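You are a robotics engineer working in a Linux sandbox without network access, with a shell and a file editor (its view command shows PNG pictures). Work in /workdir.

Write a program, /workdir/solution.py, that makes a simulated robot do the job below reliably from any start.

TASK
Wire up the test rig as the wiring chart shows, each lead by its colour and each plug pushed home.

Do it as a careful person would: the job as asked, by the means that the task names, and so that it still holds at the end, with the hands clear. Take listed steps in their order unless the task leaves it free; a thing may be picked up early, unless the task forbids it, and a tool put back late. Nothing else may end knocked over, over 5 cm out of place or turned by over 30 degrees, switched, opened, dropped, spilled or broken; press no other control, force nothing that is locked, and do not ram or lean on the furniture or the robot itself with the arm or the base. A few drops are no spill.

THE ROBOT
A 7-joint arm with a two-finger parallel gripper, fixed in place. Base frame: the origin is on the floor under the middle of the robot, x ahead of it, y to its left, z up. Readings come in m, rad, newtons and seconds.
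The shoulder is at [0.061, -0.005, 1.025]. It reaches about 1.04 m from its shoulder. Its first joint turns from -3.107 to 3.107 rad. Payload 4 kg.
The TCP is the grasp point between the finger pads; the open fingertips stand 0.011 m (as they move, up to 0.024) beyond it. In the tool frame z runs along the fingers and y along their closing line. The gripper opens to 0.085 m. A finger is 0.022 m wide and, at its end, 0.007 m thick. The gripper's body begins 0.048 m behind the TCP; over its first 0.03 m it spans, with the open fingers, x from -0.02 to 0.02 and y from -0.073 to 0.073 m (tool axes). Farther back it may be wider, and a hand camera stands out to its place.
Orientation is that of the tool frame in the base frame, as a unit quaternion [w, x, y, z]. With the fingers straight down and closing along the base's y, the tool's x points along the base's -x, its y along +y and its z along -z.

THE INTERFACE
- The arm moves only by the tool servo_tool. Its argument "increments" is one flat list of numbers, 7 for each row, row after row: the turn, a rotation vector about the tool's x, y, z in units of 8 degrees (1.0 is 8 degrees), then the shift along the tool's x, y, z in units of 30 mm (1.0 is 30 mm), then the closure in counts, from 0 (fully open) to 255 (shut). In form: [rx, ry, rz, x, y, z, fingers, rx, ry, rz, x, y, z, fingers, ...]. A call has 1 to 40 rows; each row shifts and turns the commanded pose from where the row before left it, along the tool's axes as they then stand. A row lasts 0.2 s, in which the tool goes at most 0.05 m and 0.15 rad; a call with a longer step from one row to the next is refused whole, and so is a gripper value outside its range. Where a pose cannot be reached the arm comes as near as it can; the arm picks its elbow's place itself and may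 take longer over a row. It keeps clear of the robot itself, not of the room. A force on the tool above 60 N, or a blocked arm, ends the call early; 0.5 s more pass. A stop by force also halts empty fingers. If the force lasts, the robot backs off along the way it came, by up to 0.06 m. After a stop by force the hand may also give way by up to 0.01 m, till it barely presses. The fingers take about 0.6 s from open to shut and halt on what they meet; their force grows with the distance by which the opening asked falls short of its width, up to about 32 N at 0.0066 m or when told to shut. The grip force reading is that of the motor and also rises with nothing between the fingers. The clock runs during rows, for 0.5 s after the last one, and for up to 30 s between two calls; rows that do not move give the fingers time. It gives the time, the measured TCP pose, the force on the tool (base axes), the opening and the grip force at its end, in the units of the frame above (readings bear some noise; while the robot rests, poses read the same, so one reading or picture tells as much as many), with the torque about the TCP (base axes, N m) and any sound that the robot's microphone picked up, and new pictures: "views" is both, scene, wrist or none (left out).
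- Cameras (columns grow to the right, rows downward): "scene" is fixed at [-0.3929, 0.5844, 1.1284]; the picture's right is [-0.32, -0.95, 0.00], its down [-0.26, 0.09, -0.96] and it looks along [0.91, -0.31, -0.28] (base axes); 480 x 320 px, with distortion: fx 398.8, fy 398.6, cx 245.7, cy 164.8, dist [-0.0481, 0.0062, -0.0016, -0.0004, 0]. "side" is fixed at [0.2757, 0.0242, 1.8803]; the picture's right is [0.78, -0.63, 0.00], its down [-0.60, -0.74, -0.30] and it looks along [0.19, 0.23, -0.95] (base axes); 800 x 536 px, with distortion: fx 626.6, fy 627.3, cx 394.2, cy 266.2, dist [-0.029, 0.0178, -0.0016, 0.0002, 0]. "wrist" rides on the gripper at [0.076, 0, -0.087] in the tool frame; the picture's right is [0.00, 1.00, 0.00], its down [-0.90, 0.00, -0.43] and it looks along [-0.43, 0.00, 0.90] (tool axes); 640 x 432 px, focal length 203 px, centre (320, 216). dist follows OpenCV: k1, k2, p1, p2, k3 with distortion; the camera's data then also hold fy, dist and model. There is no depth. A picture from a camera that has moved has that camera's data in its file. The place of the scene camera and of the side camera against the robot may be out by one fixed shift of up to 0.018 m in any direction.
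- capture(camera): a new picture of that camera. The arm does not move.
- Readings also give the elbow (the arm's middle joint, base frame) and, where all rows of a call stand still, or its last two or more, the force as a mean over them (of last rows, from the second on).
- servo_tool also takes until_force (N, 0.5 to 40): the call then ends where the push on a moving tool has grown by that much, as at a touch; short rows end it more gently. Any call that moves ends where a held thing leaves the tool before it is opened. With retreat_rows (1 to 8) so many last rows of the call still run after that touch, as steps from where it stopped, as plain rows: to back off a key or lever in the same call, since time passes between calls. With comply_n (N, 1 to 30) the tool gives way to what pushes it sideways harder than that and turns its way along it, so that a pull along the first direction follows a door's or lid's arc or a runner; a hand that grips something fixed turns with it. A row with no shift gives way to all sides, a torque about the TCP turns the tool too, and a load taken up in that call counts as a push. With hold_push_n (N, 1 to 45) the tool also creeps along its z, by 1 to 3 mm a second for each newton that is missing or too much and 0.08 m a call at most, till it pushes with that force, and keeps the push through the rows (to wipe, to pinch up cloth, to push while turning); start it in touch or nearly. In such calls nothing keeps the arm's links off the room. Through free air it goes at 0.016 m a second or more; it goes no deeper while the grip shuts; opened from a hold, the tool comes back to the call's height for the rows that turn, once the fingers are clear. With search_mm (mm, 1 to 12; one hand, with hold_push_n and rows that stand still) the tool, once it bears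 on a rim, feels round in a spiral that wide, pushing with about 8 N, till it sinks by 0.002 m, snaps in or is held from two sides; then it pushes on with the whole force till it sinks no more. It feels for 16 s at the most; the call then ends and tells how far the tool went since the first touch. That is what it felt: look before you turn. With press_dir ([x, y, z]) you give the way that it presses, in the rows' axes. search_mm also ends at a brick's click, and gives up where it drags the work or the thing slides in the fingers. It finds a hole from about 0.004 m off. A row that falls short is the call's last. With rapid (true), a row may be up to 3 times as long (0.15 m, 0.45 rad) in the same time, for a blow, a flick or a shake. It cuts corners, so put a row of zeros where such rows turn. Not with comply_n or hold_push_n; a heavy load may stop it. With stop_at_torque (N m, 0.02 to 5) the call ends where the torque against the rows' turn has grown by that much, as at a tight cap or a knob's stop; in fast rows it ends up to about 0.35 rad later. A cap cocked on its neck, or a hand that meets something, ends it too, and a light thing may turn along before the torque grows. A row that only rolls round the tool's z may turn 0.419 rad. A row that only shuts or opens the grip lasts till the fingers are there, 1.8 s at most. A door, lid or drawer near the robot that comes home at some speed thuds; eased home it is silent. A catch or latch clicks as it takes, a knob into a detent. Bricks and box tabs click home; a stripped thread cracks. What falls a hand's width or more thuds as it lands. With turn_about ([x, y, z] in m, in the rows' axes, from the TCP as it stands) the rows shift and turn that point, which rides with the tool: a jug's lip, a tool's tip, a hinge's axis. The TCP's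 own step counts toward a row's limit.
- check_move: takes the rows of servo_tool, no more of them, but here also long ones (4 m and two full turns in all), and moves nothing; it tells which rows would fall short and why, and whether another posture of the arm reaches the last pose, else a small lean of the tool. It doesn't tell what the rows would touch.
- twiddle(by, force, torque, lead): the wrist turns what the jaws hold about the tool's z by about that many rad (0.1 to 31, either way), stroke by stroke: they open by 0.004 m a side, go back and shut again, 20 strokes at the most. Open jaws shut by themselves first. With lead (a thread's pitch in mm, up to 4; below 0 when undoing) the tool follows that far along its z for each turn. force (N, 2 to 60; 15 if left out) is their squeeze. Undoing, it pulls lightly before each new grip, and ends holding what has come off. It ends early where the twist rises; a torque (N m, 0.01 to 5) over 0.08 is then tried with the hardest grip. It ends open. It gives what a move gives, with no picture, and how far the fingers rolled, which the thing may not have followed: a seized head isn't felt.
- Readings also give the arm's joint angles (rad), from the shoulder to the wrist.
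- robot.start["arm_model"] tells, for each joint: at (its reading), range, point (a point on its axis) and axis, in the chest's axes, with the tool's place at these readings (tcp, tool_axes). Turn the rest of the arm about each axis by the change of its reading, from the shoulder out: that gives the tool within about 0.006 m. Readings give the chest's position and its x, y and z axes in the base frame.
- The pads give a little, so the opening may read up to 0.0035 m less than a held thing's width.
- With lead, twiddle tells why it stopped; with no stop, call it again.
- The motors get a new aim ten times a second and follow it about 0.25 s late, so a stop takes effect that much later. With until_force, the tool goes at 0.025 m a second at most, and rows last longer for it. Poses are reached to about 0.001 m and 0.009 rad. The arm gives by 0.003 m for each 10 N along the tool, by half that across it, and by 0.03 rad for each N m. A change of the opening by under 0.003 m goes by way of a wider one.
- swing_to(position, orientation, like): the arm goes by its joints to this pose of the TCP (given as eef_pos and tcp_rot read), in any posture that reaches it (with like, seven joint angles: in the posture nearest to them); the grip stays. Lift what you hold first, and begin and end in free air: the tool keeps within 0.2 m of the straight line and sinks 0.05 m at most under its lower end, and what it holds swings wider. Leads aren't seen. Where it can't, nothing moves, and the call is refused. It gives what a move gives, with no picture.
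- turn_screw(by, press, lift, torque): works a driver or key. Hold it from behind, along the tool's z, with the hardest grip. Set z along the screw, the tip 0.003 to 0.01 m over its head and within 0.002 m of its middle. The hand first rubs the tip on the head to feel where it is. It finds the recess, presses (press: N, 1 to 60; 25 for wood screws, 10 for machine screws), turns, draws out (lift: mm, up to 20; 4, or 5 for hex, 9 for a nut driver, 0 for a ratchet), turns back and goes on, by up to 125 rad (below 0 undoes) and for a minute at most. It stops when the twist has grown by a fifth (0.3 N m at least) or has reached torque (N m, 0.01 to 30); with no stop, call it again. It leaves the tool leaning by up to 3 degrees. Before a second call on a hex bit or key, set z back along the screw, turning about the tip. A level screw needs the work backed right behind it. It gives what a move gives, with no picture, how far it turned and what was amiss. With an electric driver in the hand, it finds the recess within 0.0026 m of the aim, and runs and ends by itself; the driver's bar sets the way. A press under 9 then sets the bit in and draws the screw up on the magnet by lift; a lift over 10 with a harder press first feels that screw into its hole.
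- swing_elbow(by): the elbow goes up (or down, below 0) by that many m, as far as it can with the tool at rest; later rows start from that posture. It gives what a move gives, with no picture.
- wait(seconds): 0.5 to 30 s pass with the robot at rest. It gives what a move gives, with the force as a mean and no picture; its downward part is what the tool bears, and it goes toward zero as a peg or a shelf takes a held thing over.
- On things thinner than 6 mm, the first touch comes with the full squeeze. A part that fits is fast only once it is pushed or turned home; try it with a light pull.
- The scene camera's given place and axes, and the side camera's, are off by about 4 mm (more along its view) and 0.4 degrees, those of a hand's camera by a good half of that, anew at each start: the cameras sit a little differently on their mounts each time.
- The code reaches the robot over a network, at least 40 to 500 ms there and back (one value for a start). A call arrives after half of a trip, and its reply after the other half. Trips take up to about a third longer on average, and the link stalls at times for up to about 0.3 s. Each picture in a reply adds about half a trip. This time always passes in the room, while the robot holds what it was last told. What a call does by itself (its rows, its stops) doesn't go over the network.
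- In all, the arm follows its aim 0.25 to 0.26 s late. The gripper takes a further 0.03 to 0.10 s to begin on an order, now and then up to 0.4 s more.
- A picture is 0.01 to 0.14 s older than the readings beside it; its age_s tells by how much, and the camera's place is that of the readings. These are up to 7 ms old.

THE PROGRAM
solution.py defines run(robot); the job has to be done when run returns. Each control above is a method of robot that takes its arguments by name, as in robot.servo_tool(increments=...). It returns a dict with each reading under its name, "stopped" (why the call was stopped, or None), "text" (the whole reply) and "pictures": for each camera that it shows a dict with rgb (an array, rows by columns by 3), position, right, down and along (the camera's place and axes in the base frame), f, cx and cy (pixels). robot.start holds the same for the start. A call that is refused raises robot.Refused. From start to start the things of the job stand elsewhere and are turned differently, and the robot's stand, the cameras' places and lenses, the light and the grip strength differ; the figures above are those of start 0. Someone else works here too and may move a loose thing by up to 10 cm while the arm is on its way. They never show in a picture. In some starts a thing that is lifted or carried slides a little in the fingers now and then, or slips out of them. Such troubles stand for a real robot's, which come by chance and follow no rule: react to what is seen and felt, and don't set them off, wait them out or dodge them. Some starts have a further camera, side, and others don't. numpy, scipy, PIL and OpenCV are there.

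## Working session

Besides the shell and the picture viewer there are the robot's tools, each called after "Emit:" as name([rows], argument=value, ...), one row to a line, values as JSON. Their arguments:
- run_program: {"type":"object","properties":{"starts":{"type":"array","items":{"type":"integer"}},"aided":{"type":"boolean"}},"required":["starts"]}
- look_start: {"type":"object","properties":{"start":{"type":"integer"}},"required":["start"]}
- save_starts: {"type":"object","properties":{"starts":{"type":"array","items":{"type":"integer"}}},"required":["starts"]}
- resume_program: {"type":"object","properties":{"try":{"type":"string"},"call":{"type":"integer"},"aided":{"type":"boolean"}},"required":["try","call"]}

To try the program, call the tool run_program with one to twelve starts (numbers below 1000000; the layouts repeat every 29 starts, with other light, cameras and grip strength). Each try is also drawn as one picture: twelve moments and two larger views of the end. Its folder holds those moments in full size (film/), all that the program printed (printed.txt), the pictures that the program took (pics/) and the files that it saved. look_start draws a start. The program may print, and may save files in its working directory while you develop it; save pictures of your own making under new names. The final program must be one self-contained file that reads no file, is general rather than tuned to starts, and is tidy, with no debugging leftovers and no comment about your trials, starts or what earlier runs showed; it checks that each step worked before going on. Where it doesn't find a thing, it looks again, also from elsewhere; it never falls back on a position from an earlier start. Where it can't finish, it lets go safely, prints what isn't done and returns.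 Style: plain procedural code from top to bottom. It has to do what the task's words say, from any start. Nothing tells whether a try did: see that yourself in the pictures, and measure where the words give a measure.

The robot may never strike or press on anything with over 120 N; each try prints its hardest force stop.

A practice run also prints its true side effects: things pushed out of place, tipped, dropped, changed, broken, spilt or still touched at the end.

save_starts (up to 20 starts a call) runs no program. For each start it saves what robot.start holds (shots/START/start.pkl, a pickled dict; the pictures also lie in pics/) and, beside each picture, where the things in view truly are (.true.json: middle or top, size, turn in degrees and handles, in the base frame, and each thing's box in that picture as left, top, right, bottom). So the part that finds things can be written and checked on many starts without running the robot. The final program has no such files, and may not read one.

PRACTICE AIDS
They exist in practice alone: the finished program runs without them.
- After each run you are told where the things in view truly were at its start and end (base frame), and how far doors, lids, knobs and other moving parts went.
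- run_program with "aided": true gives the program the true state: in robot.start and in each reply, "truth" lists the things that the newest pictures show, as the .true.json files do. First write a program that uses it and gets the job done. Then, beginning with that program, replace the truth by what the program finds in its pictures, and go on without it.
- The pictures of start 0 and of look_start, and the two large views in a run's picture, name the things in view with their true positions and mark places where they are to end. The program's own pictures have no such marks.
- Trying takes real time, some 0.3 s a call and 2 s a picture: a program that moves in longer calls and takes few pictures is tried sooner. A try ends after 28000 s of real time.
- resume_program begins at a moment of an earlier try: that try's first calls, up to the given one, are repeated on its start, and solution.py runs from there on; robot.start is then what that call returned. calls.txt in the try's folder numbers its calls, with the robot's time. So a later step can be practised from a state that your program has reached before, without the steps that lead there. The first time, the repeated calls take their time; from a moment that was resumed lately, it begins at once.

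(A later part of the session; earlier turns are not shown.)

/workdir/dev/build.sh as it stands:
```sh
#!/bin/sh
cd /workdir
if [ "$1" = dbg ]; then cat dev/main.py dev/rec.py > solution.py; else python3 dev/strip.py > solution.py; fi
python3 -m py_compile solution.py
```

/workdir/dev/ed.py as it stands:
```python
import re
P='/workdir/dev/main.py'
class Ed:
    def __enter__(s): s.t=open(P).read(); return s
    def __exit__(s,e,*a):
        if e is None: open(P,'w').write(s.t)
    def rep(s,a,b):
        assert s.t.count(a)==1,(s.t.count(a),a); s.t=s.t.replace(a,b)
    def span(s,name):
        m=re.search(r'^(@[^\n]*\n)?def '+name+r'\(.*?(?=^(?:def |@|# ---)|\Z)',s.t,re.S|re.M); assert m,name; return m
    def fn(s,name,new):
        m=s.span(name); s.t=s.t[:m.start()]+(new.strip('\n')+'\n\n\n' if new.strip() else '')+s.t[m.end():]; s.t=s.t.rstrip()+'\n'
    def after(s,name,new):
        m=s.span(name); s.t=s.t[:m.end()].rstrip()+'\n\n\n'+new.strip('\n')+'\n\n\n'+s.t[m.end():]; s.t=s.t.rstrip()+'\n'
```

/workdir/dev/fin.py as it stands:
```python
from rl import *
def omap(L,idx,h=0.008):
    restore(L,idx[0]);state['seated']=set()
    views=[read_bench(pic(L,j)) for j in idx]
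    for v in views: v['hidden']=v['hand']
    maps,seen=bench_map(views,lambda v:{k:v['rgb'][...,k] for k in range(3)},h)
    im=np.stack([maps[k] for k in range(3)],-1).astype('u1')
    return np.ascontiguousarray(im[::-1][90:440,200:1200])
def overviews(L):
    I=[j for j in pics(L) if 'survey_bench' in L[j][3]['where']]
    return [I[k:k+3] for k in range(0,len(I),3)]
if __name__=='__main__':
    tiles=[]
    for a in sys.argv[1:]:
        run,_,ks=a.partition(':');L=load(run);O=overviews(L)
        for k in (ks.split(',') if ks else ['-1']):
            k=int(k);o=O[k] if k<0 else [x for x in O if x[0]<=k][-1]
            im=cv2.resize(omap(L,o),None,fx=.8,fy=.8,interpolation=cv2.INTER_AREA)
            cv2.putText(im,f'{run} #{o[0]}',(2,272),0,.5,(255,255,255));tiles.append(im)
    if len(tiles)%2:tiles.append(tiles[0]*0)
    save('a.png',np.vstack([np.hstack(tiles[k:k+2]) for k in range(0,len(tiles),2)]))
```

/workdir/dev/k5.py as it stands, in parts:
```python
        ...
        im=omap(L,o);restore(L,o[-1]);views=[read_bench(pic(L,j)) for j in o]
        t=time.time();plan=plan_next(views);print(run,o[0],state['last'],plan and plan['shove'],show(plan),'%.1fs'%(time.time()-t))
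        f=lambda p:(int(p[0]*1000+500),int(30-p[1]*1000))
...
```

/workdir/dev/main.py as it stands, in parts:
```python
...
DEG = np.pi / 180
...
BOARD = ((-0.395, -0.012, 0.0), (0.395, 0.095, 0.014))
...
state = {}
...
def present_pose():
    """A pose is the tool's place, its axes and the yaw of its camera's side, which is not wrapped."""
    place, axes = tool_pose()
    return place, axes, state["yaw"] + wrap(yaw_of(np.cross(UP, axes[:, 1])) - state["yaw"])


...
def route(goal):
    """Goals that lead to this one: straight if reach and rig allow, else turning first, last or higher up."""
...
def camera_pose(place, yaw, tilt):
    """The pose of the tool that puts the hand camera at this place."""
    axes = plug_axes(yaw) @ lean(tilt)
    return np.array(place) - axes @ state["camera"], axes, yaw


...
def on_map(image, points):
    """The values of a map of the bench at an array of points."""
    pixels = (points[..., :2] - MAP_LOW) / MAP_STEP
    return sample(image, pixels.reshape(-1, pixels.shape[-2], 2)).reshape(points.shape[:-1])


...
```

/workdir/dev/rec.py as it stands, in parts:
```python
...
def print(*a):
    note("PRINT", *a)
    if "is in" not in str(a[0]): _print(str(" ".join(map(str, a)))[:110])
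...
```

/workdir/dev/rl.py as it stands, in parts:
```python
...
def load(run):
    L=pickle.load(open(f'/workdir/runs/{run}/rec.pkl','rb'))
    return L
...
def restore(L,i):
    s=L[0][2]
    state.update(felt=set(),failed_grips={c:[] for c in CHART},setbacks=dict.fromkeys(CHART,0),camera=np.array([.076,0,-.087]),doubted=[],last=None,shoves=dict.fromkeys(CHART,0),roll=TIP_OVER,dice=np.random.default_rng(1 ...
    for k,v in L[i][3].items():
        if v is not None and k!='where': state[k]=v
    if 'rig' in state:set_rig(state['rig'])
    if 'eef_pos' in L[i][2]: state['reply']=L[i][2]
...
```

```bash
cd /workdir/dev; sed -i 's/plan=plan_next(views)/plan=plan_next(views,read_leads(views))/' k5.py; python3 k5.py 015_start207:14,187,208 015_start208:14,101 015_start209:14,53,198 015_start211:14 2>&1 | cut -c1-230; cat > /tmp/t.py <<'E'
import sys;sys.path.insert(0,'/workdir/dev')
from rl import *
import time
L=load('015_start209');restore(L,200);state['yaw']=present_pose()[2]
print(present_pose())
t=time.time();r=route(camera_pose((0.27,-.155,.31),0.,8*DEG));print(len(r),time.time()-t)
E
python3 /tmp/t.py; sh build.sh dbg
```

```text
   plugging purple 0.9376087409005498
015_start207 14 purple False ('purple', 11, array([ 0.3  , -0.125,  0.007]), -90, 0.0, {'flip': 0, 'tilt': 24, 'roll': 0, 'swivel': 0}, {'back': 0.0, 'gap': 0.007, 'lift': 0.0015, 'direct': 1.0, 'cost': 1.4064}) 2.3s
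015_start207 187 black False ('black', 3, array([-0.174, -0.169,  0.002]), 97, 0.073, {'flip': 180, 'tilt': 13, 'roll': 0, 'swivel': 0}, {'back': 0.0, 'gap': 0.007, 'lift': 0.0015, 'direct': 0.0, 'cost': 14.1343}) 2.0s
015_start207 208 black False ('black', 3, array([-0.213, -0.211,  0.007]), 90, 0.0, {'flip': 0, 'tilt': 24, 'roll': 0, 'swivel': 0}, {'back': 0.0, 'gap': 0.007, 'lift': 0.0055, 'direct': 1.0, 'cost': 4.6274}) 1.5s
   plugging purple 0.5388230408256609
015_start208 14 purple False ('purple', 11, array([ 0.423, -0.079,  0.007]), -90, 0.0, {'flip': 0, 'tilt': 24, 'roll': 0, 'swivel': 0}, {'back': 0.0, 'gap': 0.007, 'lift': 0.0015, 'direct': 1.0, 'cost': 0.8082}) 2.1s
   plugging orange 2.133706651835281
015_start208 98 orange False ('orange', 4, array([-0.148, -0.03 ,  0.007]), -85, 0.0, {'flip': 0, 'tilt': 24, 'roll': 17, 'swivel': 20}, {'back': 0.0, 'gap': 0.007, 'lift': 0.0015, 'direct': 0.0, 'cost': 21.0207}) 3.7s
   plugging orange 19.254997602457784
015_start209 14 orange True ('orange', 4, array([-0.153, -0.085,  0.007]), -105, 0.0, {'flip': 0, 'tilt': 24, 'roll': 0, 'swivel': 0}, {'back': 0.0, 'gap': 0.007, 'lift': 0.0015, 'direct': 1.0, 'cost': 6.4626}) 3.2s
015_start209 53 orange False ('orange', 4, array([-0.252, -0.297,  0.002]), -175, 0.037, {'flip': 180, 'tilt': 0, 'roll': 0, 'swivel': 0}, {'back': 0.0, 'gap': 0.007, 'lift': 0.0015, 'direct': 0.0, 'cost': 13.1943}) 1.6s
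015_start209 196 black False ('black', 5, array([ 0.016, -0.276,  0.007]), -135, 0.0, {'flip': 0, 'tilt': 24, 'roll': 0, 'swivel': 0}, {'back': 0.0, 'gap': 0.007, 'lift': 0.0015, 'direct': 1.0, 'cost': 0.0}) 1.4s
015_start211 14 yellow True ('purple', 10, array([ 0.01 , -0.064,  0.007]), 95, 0.0, {'flip': 0, 'tilt': 24, 'roll': 0, 'swivel': -20}, {'back': 0.0, 'gap': 0.007, 'lift': 0.0015, 'direct': 1.0, 'cost': 6.2315}) 14.6s
(array([-0.29 , -0.107,  0.123]), array([[ 0.924,  0.33 ,  0.192],
       [ 0.243, -0.897,  0.368],
       [ 0.294, -0.293, -0.91 ]]), np.float64(-1.2188633978510977))
1 0.029473066329956055
```

```bash
cd /workdir/dev; python3 - <<'E'
from ed import Ed
with Ed() as e:
    e.rep('''    """How badly the far ends of loose leads fare when the near ones are plugged in."""''','''    """How hard the near ends of loose leads are to get at, and how badly the far ones fare as those are plugged in."""''')
    e.rep('''    return cost + on_map(harm["snags"], far_end) + 60 * np.maximum(far_end[..., 1] + 0.05, 0)
''','''    cost += 300 * np.maximum(end[..., 1] + 0.06, 0) * (abs(end[..., 0]) < BOARD[1][0])
    return cost + on_map(harm["snags"], far_end) + 60 * np.maximum(far_end[..., 1] + 0.05, 0)
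''')
E
python3 k5.py 015_start208:101 015_start209:14 015_start211:14 015_start210:14 015_start207:170,187 2>&1 | cut -c1-230; sh build.sh dbg
```

```text
   plugging orange 11.133706651835288
015_start208 98 orange True ('orange', 4, array([-0.148, -0.03 ,  0.007]), -85, 0.0, {'flip': 0, 'tilt': 24, 'roll': 17, 'swivel': 20}, {'back': 0.0, 'gap': 0.007, 'lift': 0.0015, 'direct': 0.0, 'cost': 13.8144}) 6.1s
   plugging orange 19.254997602457784
015_start209 14 orange True ('orange', 4, array([-0.153, -0.085,  0.007]), -105, 0.0, {'flip': 0, 'tilt': 24, 'roll': 0, 'swivel': 0}, {'back': 0.0, 'gap': 0.007, 'lift': 0.0015, 'direct': 1.0, 'cost': 6.4626}) 4.1s
015_start211 14 yellow True ('purple', 10, array([ 0.01 , -0.064,  0.007]), 95, 0.0, {'flip': 0, 'tilt': 24, 'roll': 0, 'swivel': -20}, {'back': 0.0, 'gap': 0.007, 'lift': 0.0015, 'direct': 1.0, 'cost': 6.2315}) 3.2s
   plugging orange 0.9973719491329986
015_start210 14 orange False ('orange', 4, array([-0.104, -0.086,  0.007]), -90, 0.0, {'flip': 0, 'tilt': 24, 'roll': 0, 'swivel': 0}, {'back': 0.0, 'gap': 0.007, 'lift': 0.0015, 'direct': 1.0, 'cost': 1.4961}) 3.1s
   plugging black 1.5330371681370403
015_start207 164 black False ('black', 5, array([-0.134, -0.24 ,  0.007]), -115, 0.0, {'flip': 0, 'tilt': 24, 'roll': 0, 'swivel': 0}, {'back': 0.0, 'gap': 0.007, 'lift': 0.0015, 'direct': 1.0, 'cost': 2.4153}) 2.8s
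015_start207 187 black False ('black', 3, array([-0.174, -0.169,  0.002]), 97, 0.073, {'flip': 180, 'tilt': 13, 'roll': 0, 'swivel': 0}, {'back': 0.0, 'gap': 0.007, 'lift': 0.0015, 'direct': 0.0, 'cost': 14.1343}) 2.8s
```

View /workdir/v/a.png

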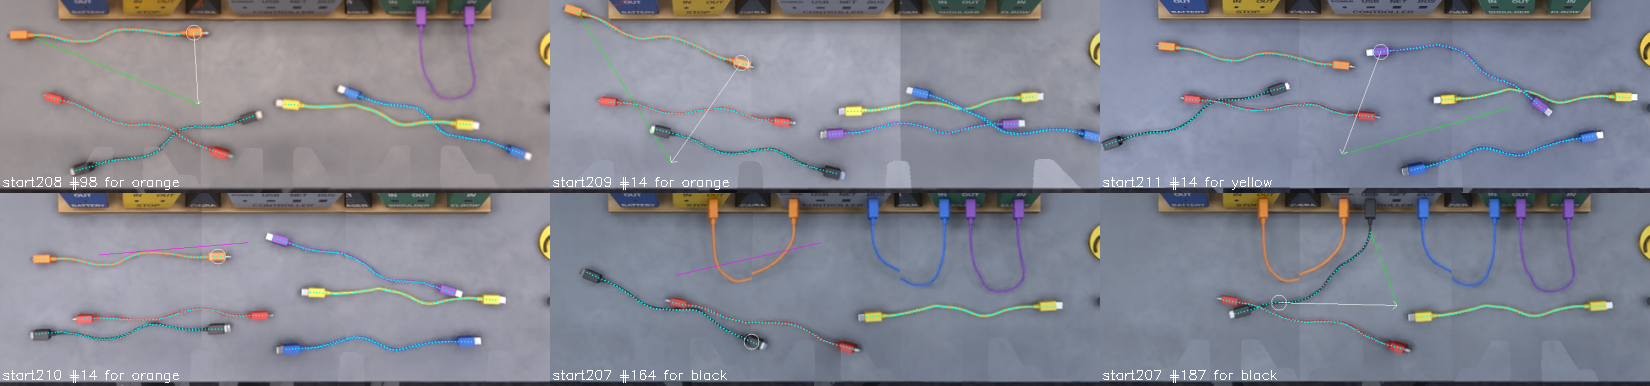

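Emit:
run_program(starts=[232,235,241,246,247,248,249,250,251,252,253,254])

```text
start 232: the program ran to its end; ended at 968 s after 371 calls; force stops 0; side effects: none; picture: runs/016_start232/film.png
truly, at the start (base frame, m): red lead middle [0.488, 0.351, 0.743]; red plug middle [0.365, 0.452, 0.747], turned 51.0 degrees; red plug middle [0.606, 0.245, 0.747], turned -132.0 degrees; orange lead middle [0.364, 0.512, 0.744]; orange plug middle [0.299, 0.656, 0.747], turned 20.0 degrees; orange plug middle [0.43, 0.368, 0.747], turned -160.0 degrees; black lead middle [0.304, 0.314, 0.743]; black plug middle [0.186, 0.421, 0.746], turned 48.0 degrees; black plug middle [0.421, 0.208, 0.746], turned -132.0 degrees; yellow lead middle [0.7, 0.006, 0.743]; yellow plug middle [0.588, 0.121, 0.747], turned 44.0 degrees; yellow plug middle [0.811, -0.109, 0.747], turned -136.0 degrees; blue lead middle [0.59, -0.011, 0.743]; blue plug middle [0.454, 0.075, 0.747], turned 58.0 degrees; blue plug middle [0.726, -0.097, 0.747], turned -122.0 degrees; purple lead middle [0.652, 0.107, 0.743]
truly, at the end (base frame, m): red lead middle [0.319, 0.462, 0.772]; red plug middle [0.357, 0.548, 0.782], turned -45.0 degrees; red plug middle [0.415, 0.49, 0.783], turned -45.0 degrees; orange lead middle [0.443, 0.358, 0.764]; orange plug middle [0.443, 0.459, 0.782], turned -46.0 degrees; orange plug middle [0.56, 0.345, 0.783], turned -45.0 degrees; black lead middle [0.48, 0.307, 0.774]; black plug middle [0.501, 0.403, 0.783], turned -45.0 degrees; black plug middle [0.589, 0.315, 0.782], turned -45.0 degrees; yellow lead middle [0.607, 0.18, 0.771]; yellow plug middle [0.62, 0.287, 0.782], turned -46.0 degrees; yellow plug middle [0.702, 0.205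, 0.782], turned -45.0 degrees; blue lead middle [0.649, 0.142, 0.774]; blue plug middle [0.65, 0.257, 0.783], turned -46.0 degrees; blue plug middle [0.754, 0.153, 0.782], turned -45.0 degrees; purple lead middle [0.754, 0.029, 0.771]
All twelve plugs are home.
real 2707 s, cpu 86 s

start 235: the program ran to its end; ended at 1122 s after 434 calls; force stops 0; side effects: none; picture: runs/016_start235/film.png
truly, at the start (base frame, m): red lead middle [0.385, 0.069, 0.743]; red plug middle [0.407, 0.226, 0.747], turned -8.0 degrees; red plug middle [0.363, -0.088, 0.747], turned 172.0 degrees; orange lead middle [0.489, 0.158, 0.743]; orange plug middle [0.529, 0.311, 0.747], turned -15.0 degrees; orange plug middle [0.449, 0.004, 0.747], turned 165.0 degrees; black lead middle [0.338, 0.206, 0.743]; black plug middle [0.343, 0.365, 0.746], turned -2.0 degrees; black plug middle [0.332, 0.048, 0.746], turned 178.0 degrees; yellow lead middle [0.387, -0.328, 0.743]; yellow plug middle [0.366, -0.169, 0.747], turned 8.0 degrees; yellow plug middle [0.408, -0.487, 0.747], turned -172.0 degrees; blue lead middle [0.284, -0.264, 0.743]; blue plug middle [0.28, -0.104, 0.747], turned 2.0 degrees; blue plug middle [0.289, -0.425, 0.747], turned -178.0 degrees; purple lead middle [0.478, -0.279, 0.743]
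truly, at the end (base frame, m): red lead middle [0.453, 0.202, 0.77]; red plug middle [0.539, 0.235, 0.783], turned -90.0 degrees; red plug middle [0.54, 0.153, 0.782], turned -90.0 degrees; orange lead middle [0.461, 0.036, 0.775]; orange plug middle [0.539, 0.111, 0.783], turned -90.0 degrees; orange plug middle [0.539, -0.052, 0.783], turned -90.0 degrees; black lead middle [0.456, -0.022, 0.775]; black plug middle [0.539, 0.03, 0.783], turned -90.0 degrees; black plug middle [0.539, -0.094, 0.783], turned -90.0 degrees; yellow lead middle [0.456, -0.2, 0.77]; yellow plug middle [0.541, -0.135, 0.782], turned -93.0 degrees; yellow plug middle [0.541, -0.251, 0.782], turned -91.0 degrees; blue lead middle [0.459, -0.259, 0.774]; blue plug middle [0.541, -0.178, 0.783], turned -90.0 degrees; blue plug middle [0.541, -0.325, 0.782], turned -90.0 degrees; purple lead middle [0.453, -0.413, 0.771]
trouble with the yellow lead: the fingers did not close on the lead alone
trouble with the yellow lead: the fingers came down on something
trouble with the yellow lead: the arm does not reach its place
All twelve plugs are home.
real 3028 s, cpu 114 s

start 241: the program ran to its end; ended at 974 s after 385 calls; force stops 0; side effects: none; picture: runs/016_start241/film.png
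truly, at the start (base frame, m): red lead middle [0.191, 0.486, 0.743]; red plug middle [0.051, 0.561, 0.747], turned 65.0 degrees; red plug middle [0.324, 0.399, 0.747], turned -125.0 degrees; orange lead middle [0.274, 0.478, 0.743]; orange plug middle [0.148, 0.575, 0.747], turned 52.0 degrees; orange plug middle [0.399, 0.38, 0.747], turned -128.0 degrees; black lead middle [0.131, 0.35, 0.743]; black plug middle [0.023, 0.465, 0.746], turned 43.0 degrees; black plug middle [0.24, 0.234, 0.746], turned -137.0 degrees; yellow lead middle [0.53, 0.145, 0.744]; yellow plug middle [0.472, 0.293, 0.747], turned 26.0 degrees; yellow plug middle [0.581, -0.007, 0.747], turned -160.0 degrees; blue lead middle [0.542, 0.05, 0.745]; blue plug middle [0.479, 0.198, 0.747], turned 19.0 degrees; blue plug middle [0.622, -0.088, 0.747], turned -147.0 degrees; purple lead middle [0.51, 0.143, 0.743]
truly, at the end (base frame, m): red lead middle [0.213, 0.498, 0.773]; red plug middle [0.251, 0.583, 0.783], turned -45.0 degrees; red plug middle [0.309, 0.525, 0.783], turned -45.0 degrees; orange lead middle [0.336, 0.387, 0.775]; orange plug middle [0.338, 0.495, 0.783], turned -45.0 degrees; orange plug middle [0.454, 0.38, 0.783], turned -45.0 degrees; black lead middle [0.373, 0.342, 0.775]; black plug middle [0.395, 0.438, 0.783], turned -45.0 degrees; black plug middle [0.483, 0.35, 0.783], turned -45.0 degrees; yellow lead middle [0.501, 0.214, 0.773]; yellow plug middle [0.514, 0.322, 0.782], turned -45.0 degrees; yellow plug middle [0.596, 0.24, 0.783], turned -45.0 degrees; blue lead middle [0.543, 0.176, 0.772]; blue plug middle [0.544, 0.292, 0.783], turned -45.0 degrees; blue plug middle [0.648, 0.188, 0.782], turned -45.0 degrees; purple lead middle [0.648, 0.064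, 0.772]
All twelve plugs are home.
real 2706 s, cpu 86 s

start 246: the program ran to its end; ended at 954 s after 355 calls; force stops 0; side effects: none; picture: runs/016_start246/film.png
truly, at the start (base frame, m): red lead middle [0.254, 0.356, 0.743]; red plug middle [0.147, 0.474, 0.747], turned 42.0 degrees; red plug middle [0.36, 0.238, 0.747], turned -138.0 degrees; orange lead middle [0.283, 0.416, 0.743]; orange plug middle [0.177, 0.534, 0.747], turned 42.0 degrees; orange plug middle [0.39, 0.298, 0.747], turned -138.0 degrees; black lead middle [0.224, 0.284, 0.743]; black plug middle [0.125, 0.408, 0.746], turned 39.0 degrees; black plug middle [0.324, 0.161, 0.746], turned -141.0 degrees; yellow lead middle [0.552, 0.047, 0.743]; yellow plug middle [0.431, 0.153, 0.747], turned 49.0 degrees; yellow plug middle [0.672, -0.058, 0.747], turned -131.0 degrees; blue lead middle [0.513, 0.006, 0.743]; blue plug middle [0.395, 0.113, 0.747], turned 48.0 degrees; blue plug middle [0.632, -0.102, 0.747], turned -132.0 degrees; purple lead middle [0.545, 0.167, 0.743]
truly, at the end (base frame, m): red lead middle [0.213, 0.499, 0.77]; red plug middle [0.251, 0.583, 0.782], turned -45.0 degrees; red plug middle [0.309, 0.525, 0.782], turned -45.0 degrees; orange lead middle [0.337, 0.387, 0.772]; orange plug middle [0.338, 0.495, 0.782], turned -45.0 degrees; orange plug middle [0.454, 0.38, 0.782], turned -45.0 degrees; black lead middle [0.374, 0.343, 0.773]; black plug middle [0.395, 0.438, 0.782], turned -46.0 degrees; black plug middle [0.483, 0.35, 0.783], turned -45.0 degrees; yellow lead middle [0.501, 0.215, 0.769]; yellow plug middle [0.514, 0.322, 0.782], turned -45.0 degrees; yellow plug middle [0.596, 0.24, 0.782], turned -46.0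 degrees; blue lead middle [0.543, 0.177, 0.773]; blue plug middle [0.544, 0.292, 0.783], turned -45.0 degrees; blue plug middle [0.648, 0.188, 0.782], turned -45.0 degrees; purple lead middle [0.648, 0.064, 0.771]
All twelve plugs are home.
real 2646 s, cpu 77 s

start 247: the program ran to its end; ended at 2482 s after 924 calls; force stops 0; side effects: none; picture: runs/016_start247/film.png
truly, at the start (base frame, m): red lead middle [0.406, 0.012, 0.743]; red plug middle [0.446, 0.165, 0.747], turned -13.0 degrees; red plug middle [0.367, -0.142, 0.747], turned 165.0 degrees; orange lead middle [0.618, 0.097, 0.743]; orange plug middle [0.62, 0.256, 0.747], turned -1.0 degrees; orange plug middle [0.616, -0.062, 0.747], turned 179.0 degrees; black lead middle [0.426, 0.179, 0.746]; black plug middle [0.414, 0.335, 0.746], turned 0.0 degrees; black plug middle [0.481, 0.031, 0.746], turned -146.0 degrees; yellow lead middle [0.48, -0.242, 0.743]; yellow plug middle [0.514, -0.085, 0.747], turned -12.0 degrees; yellow plug middle [0.447, -0.398, 0.747], turned 168.0 degrees; blue lead middle [0.426, -0.281, 0.743]; blue plug middle [0.464, -0.125, 0.747], turned -14.0 degrees; blue plug middle [0.388, -0.437, 0.747], turned 166.0 degrees; purple lead middle [0.598, -0.372, 0.743]
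truly, at the end (base frame, m): red lead middle [0.553, 0.202, 0.772]; red plug middle [0.64, 0.235, 0.782], turned -90.0 degrees; red plug middle [0.639, 0.153, 0.783], turned -90.0 degrees; orange lead middle [0.563, 0.017, 0.778]; orange plug middle [0.638, 0.109, 0.782], turned -89.0 degrees; orange plug middle [0.639, -0.051, 0.783], turned -92.0 degrees; black lead middle [0.577, -0.059, 0.772]; black plug middle [0.639, 0.03, 0.783], turned -91.0 degrees; black plug middle [0.638, -0.095, 0.784], turned 91.0 degrees; yellow lead middle [0.557, -0.205, 0.77]; yellow plug middle [0.641, -0.136, 0.782], turned -90.0 degrees; yellow plug middle [0.641, -0.252, 0.782], turned -90.0 degrees; blue lead middle [0.559, -0.26, 0.774]; blue plug middle [0.641, -0.178, 0.782], turned -90.0 degrees; blue plug middle [0.641, -0.325, 0.783], turned -90.0 degrees; purple lead middle [0.553, -0.413, 0.771]
trouble with the orange lead: the plug is no longer there
trouble with the orange lead: the plug is no longer there
trouble with the orange lead: the plug is no longer there
trouble with the orange lead: the plug is no longer there
trouble with the orange lead: the plug is no longer there
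trouble with the orange lead: the plug is no longer there
trouble with the orange lead: the fingers did not close on the lead alone
the orange plug did not go in; taking a new grip
the plug in CAMERA USB has come out
the plug in CONTROLLER USB has come out
All twelve plugs are home.
real 6467 s, cpu 322 s

start 248: the program ran to its end; ended at 853 s after 340 calls; force stops 0; side effects: none; picture: runs/016_start248/film.png
truly, at the start (base frame, m): red lead middle [0.277, 0.313, 0.743]; red plug middle [0.173, 0.433, 0.747], turned 41.0 degrees; red plug middle [0.38, 0.192, 0.747], turned -139.0 degrees; orange lead middle [0.422, 0.362, 0.743]; orange plug middle [0.304, 0.469, 0.747], turned 48.0 degrees; orange plug middle [0.54, 0.256, 0.747], turned -132.0 degrees; black lead middle [0.254, 0.245, 0.743]; black plug middle [0.165, 0.375, 0.746], turned 34.0 degrees; black plug middle [0.344, 0.114, 0.746], turned -146.0 degrees; yellow lead middle [0.501, 0.138, 0.743]; yellow plug middle [0.41, 0.27, 0.747], turned 35.0 degrees; yellow plug middle [0.592, 0.006, 0.747], turned -145.0 degrees; blue lead middle [0.585, -0.034, 0.743]; blue plug middle [0.46, 0.066, 0.747], turned 51.0 degrees; blue plug middle [0.71, -0.135, 0.747], turned -129.0 degrees; purple lead middle [0.668, 0.075, 0.743]
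truly, at the end (base frame, m): red lead middle [0.248, 0.463, 0.772]; red plug middle [0.286, 0.548, 0.783], turned -45.0 degrees; red plug middle [0.344, 0.49, 0.783], turned -45.0 degrees; orange lead middle [0.372, 0.352, 0.773]; orange plug middle [0.374, 0.46, 0.782], turned -45.0 degrees; orange plug middle [0.489, 0.345, 0.783], turned -45.0 degrees; black lead middle [0.409, 0.307, 0.773]; black plug middle [0.431, 0.403, 0.782], turned -46.0 degrees; black plug middle [0.519, 0.315, 0.782], turned -45.0 degrees; yellow lead middle [0.537, 0.179, 0.769]; yellow plug middle [0.55, 0.287, 0.781], turned -45.0 degrees; yellow plug middle [0.632, 0.205, 0.782], turned -45.0 degrees; blue lead middle [0.578, 0.141, 0.774]; blue plug middle [0.579, 0.257, 0.783], turned -45.0 degrees; blue plug middle [0.683, 0.153, 0.782], turned -45.0 degrees; purple lead middle [0.684, 0.028, 0.772]
All twelve plugs are home.
real 2439 s, cpu 80 s

start 249: the program ran to its end; ended at 1368 s after 535 calls; force stops 0; side effects: none; picture: runs/016_start249/film.png
truly, at the start (base frame, m): red lead middle [0.278, 0.492, 0.743]; red plug middle [0.163, 0.602, 0.747], turned 46.0 degrees; red plug middle [0.392, 0.383, 0.747], turned -134.0 degrees; orange lead middle [0.266, 0.446, 0.743]; orange plug middle [0.159, 0.563, 0.747], turned 43.0 degrees; orange plug middle [0.374, 0.329, 0.747], turned -137.0 degrees; black lead middle [0.126, 0.443, 0.743]; black plug middle [0.061, 0.588, 0.746], turned 24.0 degrees; black plug middle [0.19, 0.299, 0.746], turned -156.0 degrees; yellow lead middle [0.459, 0.156, 0.743]; yellow plug middle [0.35, 0.273, 0.747], turned 43.0 degrees; yellow plug middle [0.569, 0.039, 0.747], turned -137.0 degrees;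 blue lead middle [0.346, 0.123, 0.743]; blue plug middle [0.236, 0.24, 0.747], turned 43.0 degrees; blue plug middle [0.457, 0.007, 0.747], turned -137.0 degrees; purple lead middle [0.535, 0.163, 0.743]
truly, at the end (base frame, m): red lead middle [0.178, 0.533, 0.772]; red plug middle [0.215, 0.618, 0.783], turned -46.0 degrees; red plug middle [0.273, 0.56, 0.783], turned -45.0 degrees; orange lead middle [0.301, 0.422, 0.775]; orange plug middle [0.303, 0.531, 0.783], turned -45.0 degrees; orange plug middle [0.418, 0.415, 0.783], turned -45.0 degrees; black lead middle [0.337, 0.384, 0.768]; black plug middle [0.36, 0.474, 0.782], turned -46.0 degrees; black plug middle [0.448, 0.385, 0.783], turned -45.0 degrees; yellow lead middle [0.466, 0.25, 0.771]; yellow plug middle [0.479, 0.357, 0.782], turned -45.0 degrees; yellow plug middle [0.561, 0.275, 0.783], turned -45.0 degrees; blue lead middle [0.508, 0.212, 0.775]; blue plug middle [0.509, 0.328, 0.782], turned -45.0 degrees; blue plug middle [0.613, 0.223, 0.783], turned -45.0 degrees; purple lead middle [0.612, 0.099, 0.772]
trouble with the orange lead: the plug is no longer there
trouble with the orange lead: the plug is no longer there
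trouble with the orange lead: the plug is no longer there
trouble with the black lead: the plug is no longer there
trouble with the black lead: what lies there is not the plug
trouble with the black lead: the plug is no longer there
trouble with the black lead: the plug is no longer there
trouble with the orange lead: the fingers bear on something
All twelve plugs are home.
real 3842 s, cpu 166 s

start 250: the program ran to its end; ended at 866 s after 340 calls; force stops 0; side effects: none; picture: runs/016_start250/film.png
truly, at the start (base frame, m): red lead middle [0.385, 0.238, 0.743]; red plug middle [0.367, 0.396, 0.747], turned 7.0 degrees; red plug middle [0.403, 0.08, 0.747], turned -173.0 degrees; orange lead middle [0.462, 0.227, 0.743]; orange plug middle [0.429, 0.383, 0.747], turned 12.0 degrees; orange plug middle [0.496, 0.072, 0.747], turned -168.0 degrees; black lead middle [0.328, 0.099, 0.743]; black plug middle [0.336, 0.258, 0.746], turned -3.0 degrees; black plug middle [0.32, -0.059, 0.746], turned 177.0 degrees; yellow lead middle [0.418, -0.165, 0.743]; yellow plug middle [0.467, -0.012, 0.747], turned -18.0 degrees; yellow plug middle [0.37, -0.318, 0.747], turned 162.0 degrees; blue lead middle [0.28, -0.156, 0.743]; blue plug middle [0.276, 0.005, 0.747], turned 1.0 degrees; blue plug middle [0.283, -0.316, 0.747], turned -179.0 degrees; purple lead middle [0.425, -0.3, 0.743]
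truly, at the end (base frame, m): red lead middle [0.453, 0.252, 0.771]; red plug middle [0.539, 0.285, 0.782], turned -90.0 degrees; red plug middle [0.54, 0.203, 0.782], turned -90.0 degrees; orange lead middle [0.462, 0.086, 0.771]; orange plug middle [0.54, 0.161, 0.782], turned -90.0 degrees; orange plug middle [0.54, -0.002, 0.782], turned -90.0 degrees; black lead middle [0.456, 0.028, 0.773]; black plug middle [0.539, 0.08, 0.783], turned -90.0 degrees; black plug middle [0.539, -0.044, 0.782], turned -90.0 degrees; yellow lead middle [0.457, -0.153, 0.768]; yellow plug middle [0.541, -0.086, 0.782], turned -90.0 degrees; yellow plug middle [0.542, -0.202, 0.782], turned -90.0 degrees; blue lead middle [0.459, -0.209, 0.771]; blue plug middle [0.542, -0.128, 0.782], turned -90.0 degrees; blue plug middle [0.542, -0.275, 0.782], turned -90.0 degrees; purple lead middle [0.454, -0.363, 0.77]
All twelve plugs are home.
real 2383 s, cpu 68 s

start 251: the program ran to its end; ended at 925 s after 347 calls; force stops 0; side effects: none; picture: runs/016_start251/film.png
truly, at the start (base frame, m): red lead middle [0.416, -0.008, 0.743]; red plug middle [0.498, 0.126, 0.747], turned -36.0 degrees; red plug middle [0.374, -0.159, 0.747], turned 178.0 degrees; orange lead middle [0.461, -0.004, 0.744]; orange plug middle [0.426, 0.149, 0.747], turned 9.0 degrees; orange plug middle [0.489, -0.158, 0.747], turned -175.0 degrees; black lead middle [0.306, 0.016, 0.743]; black plug middle [0.321, 0.173, 0.746], turned -6.0 degrees; black plug middle [0.29, -0.142, 0.746], turned 174.0 degrees; yellow lead middle [0.402, -0.51, 0.743]; yellow plug middle [0.398, -0.35, 0.747], turned 2.0 degrees; yellow plug middle [0.407, -0.671, 0.747], turned -178.0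 degrees; blue lead middle [0.353, -0.496, 0.743]; blue plug middle [0.341, -0.336, 0.747], turned 4.0 degrees; blue plug middle [0.365, -0.656, 0.747], turned -176.0 degrees; purple lead middle [0.466, -0.406, 0.743]
truly, at the end (base frame, m): red lead middle [0.453, 0.052, 0.773]; red plug middle [0.539, 0.085, 0.782], turned -90.0 degrees; red plug middle [0.539, 0.003, 0.783], turned -90.0 degrees; orange lead middle [0.462, -0.114, 0.775]; orange plug middle [0.539, -0.039, 0.783], turned -90.0 degrees; orange plug middle [0.54, -0.202, 0.783], turned -90.0 degrees; black lead middle [0.456, -0.172, 0.775]; black plug middle [0.539, -0.12, 0.783], turned -90.0 degrees; black plug middle [0.539, -0.244, 0.783], turned -90.0 degrees; yellow lead middle [0.456, -0.353, 0.772]; yellow plug middle [0.541, -0.286, 0.782], turned -90.0 degrees; yellow plug middle [0.541, -0.402, 0.783], turned -90.0 degrees; blue lead middle [0.459, -0.409, 0.774]; blue plug middle [0.541, -0.328, 0.783], turned -90.0 degrees; blue plug middle [0.541, -0.475, 0.782], turned -90.0 degrees; purple lead middle [0.453, -0.563, 0.771]
All twelve plugs are home.
real 2607 s, cpu 81 s

start 252: the program ran to its end; ended at 979 s after 396 calls; force stops 0; side effects: none; picture: runs/016_start252/film.png
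truly, at the start (base frame, m): red lead middle [0.468, 0.367, 0.743]; red plug middle [0.365, 0.488, 0.747], turned 40.0 degrees; red plug middle [0.571, 0.246, 0.747], turned -140.0 degrees; orange lead middle [0.392, 0.354, 0.743]; orange plug middle [0.29, 0.476, 0.747], turned 40.0 degrees; orange plug middle [0.495, 0.233, 0.747], turned -140.0 degrees; black lead middle [0.298, 0.416, 0.743]; black plug middle [0.235, 0.561, 0.746], turned 23.0 degrees; black plug middle [0.36, 0.27, 0.746], turned -157.0 degrees; yellow lead middle [0.541, 0.054, 0.743]; yellow plug middle [0.462, 0.194, 0.747], turned 30.0 degrees; yellow plug middle [0.62, -0.085, 0.747], turned -150.0 degrees; blue lead middle [0.659, 0.028, 0.743]; blue plug middle [0.556, 0.151, 0.747], turned 40.0 degrees; blue plug middle [0.761, -0.096, 0.747], turned -140.0 degrees; purple lead middle [0.627, 0.178, 0.743]
truly, at the end (base frame, m): red lead middle [0.319, 0.463, 0.772]; red plug middle [0.357, 0.548, 0.783], turned -45.0 degrees; red plug middle [0.415, 0.49, 0.782], turned -45.0 degrees; orange lead middle [0.442, 0.352, 0.775]; orange plug middle [0.444, 0.46, 0.783], turned -45.0 degrees; orange plug middle [0.56, 0.345, 0.783], turned -45.0 degrees; black lead middle [0.477, 0.311, 0.776]; black plug middle [0.501, 0.403, 0.783], turned -45.0 degrees; black plug middle [0.589, 0.315, 0.783], turned -46.0 degrees; yellow lead middle [0.607, 0.179, 0.774]; yellow plug middle [0.62, 0.286, 0.782], turned -45.0 degrees; yellow plug middle [0.702, 0.205, 0.783], turned -45.0 degrees; blue lead middle [0.65, 0.141, 0.772]; blue plug middle [0.65, 0.257, 0.782], turned -44.0 degrees; blue plug middle [0.754, 0.153, 0.782], turned -45.0 degrees; purple lead middle [0.754, 0.028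, 0.771]
the black plug did not go in; taking a new grip
All twelve plugs are home.
real 2771 s, cpu 91 s

start 253: the program ran to its end; ended at 926 s after 364 calls; force stops 0; side effects: none; picture: runs/016_start253/film.png
truly, at the start (base frame, m): red lead middle [0.212, 0.5, 0.743]; red plug middle [0.072, 0.576, 0.747], turned 61.0 degrees; red plug middle [0.351, 0.424, 0.747], turned -119.0 degrees; orange lead middle [0.357, 0.445, 0.743]; orange plug middle [0.242, 0.553, 0.747], turned 47.0 degrees; orange plug middle [0.473, 0.336, 0.747], turned -133.0 degrees; black lead middle [0.205, 0.321, 0.743]; black plug middle [0.118, 0.453, 0.746], turned 33.0 degrees; black plug middle [0.291, 0.188, 0.746], turned -147.0 degrees; yellow lead middle [0.488, 0.14, 0.743]; yellow plug middle [0.399, 0.273, 0.747], turned 35.0 degrees; yellow plug middle [0.58, 0.01, 0.747], turned -142.0 degrees; blue lead middle [0.467, 0.149, 0.744]; blue plug middle [0.346, 0.254, 0.747], turned 48.0 degrees; blue plug middle [0.594, 0.05, 0.747], turned -127.0 degrees; purple lead middle [0.579, 0.172, 0.743]
truly, at the end (base frame, m): red lead middle [0.213, 0.498, 0.773]; red plug middle [0.25, 0.583, 0.783], turned -45.0 degrees; red plug middle [0.309, 0.525, 0.783], turned -45.0 degrees; orange lead middle [0.336, 0.387, 0.774]; orange plug middle [0.338, 0.495, 0.783], turned -45.0 degrees; orange plug middle [0.454, 0.38, 0.782], turned -45.0 degrees; black lead middle [0.373, 0.342, 0.776]; black plug middle [0.395, 0.438, 0.783], turned -46.0 degrees; black plug middle [0.483, 0.35, 0.783], turned -45.0 degrees; yellow lead middle [0.501, 0.215, 0.772]; yellow plug middle [0.514, 0.322, 0.782], turned -46.0 degrees; yellow plug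 middle [0.596, 0.24, 0.783], turned -45.0 degrees; blue lead middle [0.543, 0.176, 0.775]; blue plug middle [0.544, 0.292, 0.783], turned -45.0 degrees; blue plug middle [0.648, 0.188, 0.783], turned -45.0 degrees; purple lead middle [0.647, 0.064, 0.771]
All twelve plugs are home.
real 2645 s, cpu 86 s

start 254: the program ran to its end; ended at 990 s after 392 calls; force stops 0; side effects: none; picture: runs/016_start254/film.png
truly, at the start (base frame, m): red lead middle [0.482, 0.289, 0.743]; red plug middle [0.378, 0.409, 0.747], turned 41.0 degrees; red plug middle [0.584, 0.167, 0.747], turned -140.0 degrees; orange lead middle [0.339, 0.358, 0.743]; orange plug middle [0.2, 0.436, 0.747], turned 61.0 degrees; orange plug middle [0.477, 0.28, 0.747], turned -121.0 degrees; black lead middle [0.25, 0.275, 0.743]; black plug middle [0.139, 0.388, 0.746], turned 45.0 degrees; black plug middle [0.362, 0.162, 0.746], turned -135.0 degrees; yellow lead middle [0.473, -0.029, 0.743]; yellow plug middle [0.358, 0.083, 0.747], turned 46.0 degrees; yellow plug middle [0.587, -0.141, 0.747], turned -134.0 degrees; blue lead middle [0.637, 0.073, 0.743]; blue plug middle [0.507, 0.166, 0.747], turned 54.0 degrees; blue plug middle [0.768, -0.02, 0.747], turned -126.0 degrees; purple lead middle [0.607, 0.017, 0.743]
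truly, at the end (base frame, m): red lead middle [0.319, 0.392, 0.772]; red plug middle [0.356, 0.477, 0.782], turned -46.0 degrees; red plug middle [0.415, 0.419, 0.783], turned -45.0 degrees; orange lead middle [0.442, 0.282, 0.775]; orange plug middle [0.444, 0.389, 0.783], turned -46.0 degrees; orange plug middle [0.56, 0.274, 0.783], turned -45.0 degrees; black lead middle [0.479, 0.236, 0.775]; black plug middle [0.501, 0.332, 0.783], turned -45.0 degrees; black plug middle [0.589, 0.244, 0.783], turned -45.0 degrees; yellow lead middle [0.607, 0.108, 0.773]; yellow plug middle [0.62, 0.216, 0.782], turned -45.0 degrees; yellow plug middle [0.702, 0.134, 0.782], turned -45.0 degrees; blue lead middle [0.649, 0.071, 0.772]; blue plug middle [0.65, 0.186, 0.782], turned -45.0 degrees; blue plug middle [0.754, 0.082, 0.782], turned -45.0 degrees; purple lead middle [0.757, -0.044, 0.772]
All twelve plugs are home.
real 2701 s, cpu 96 s
```

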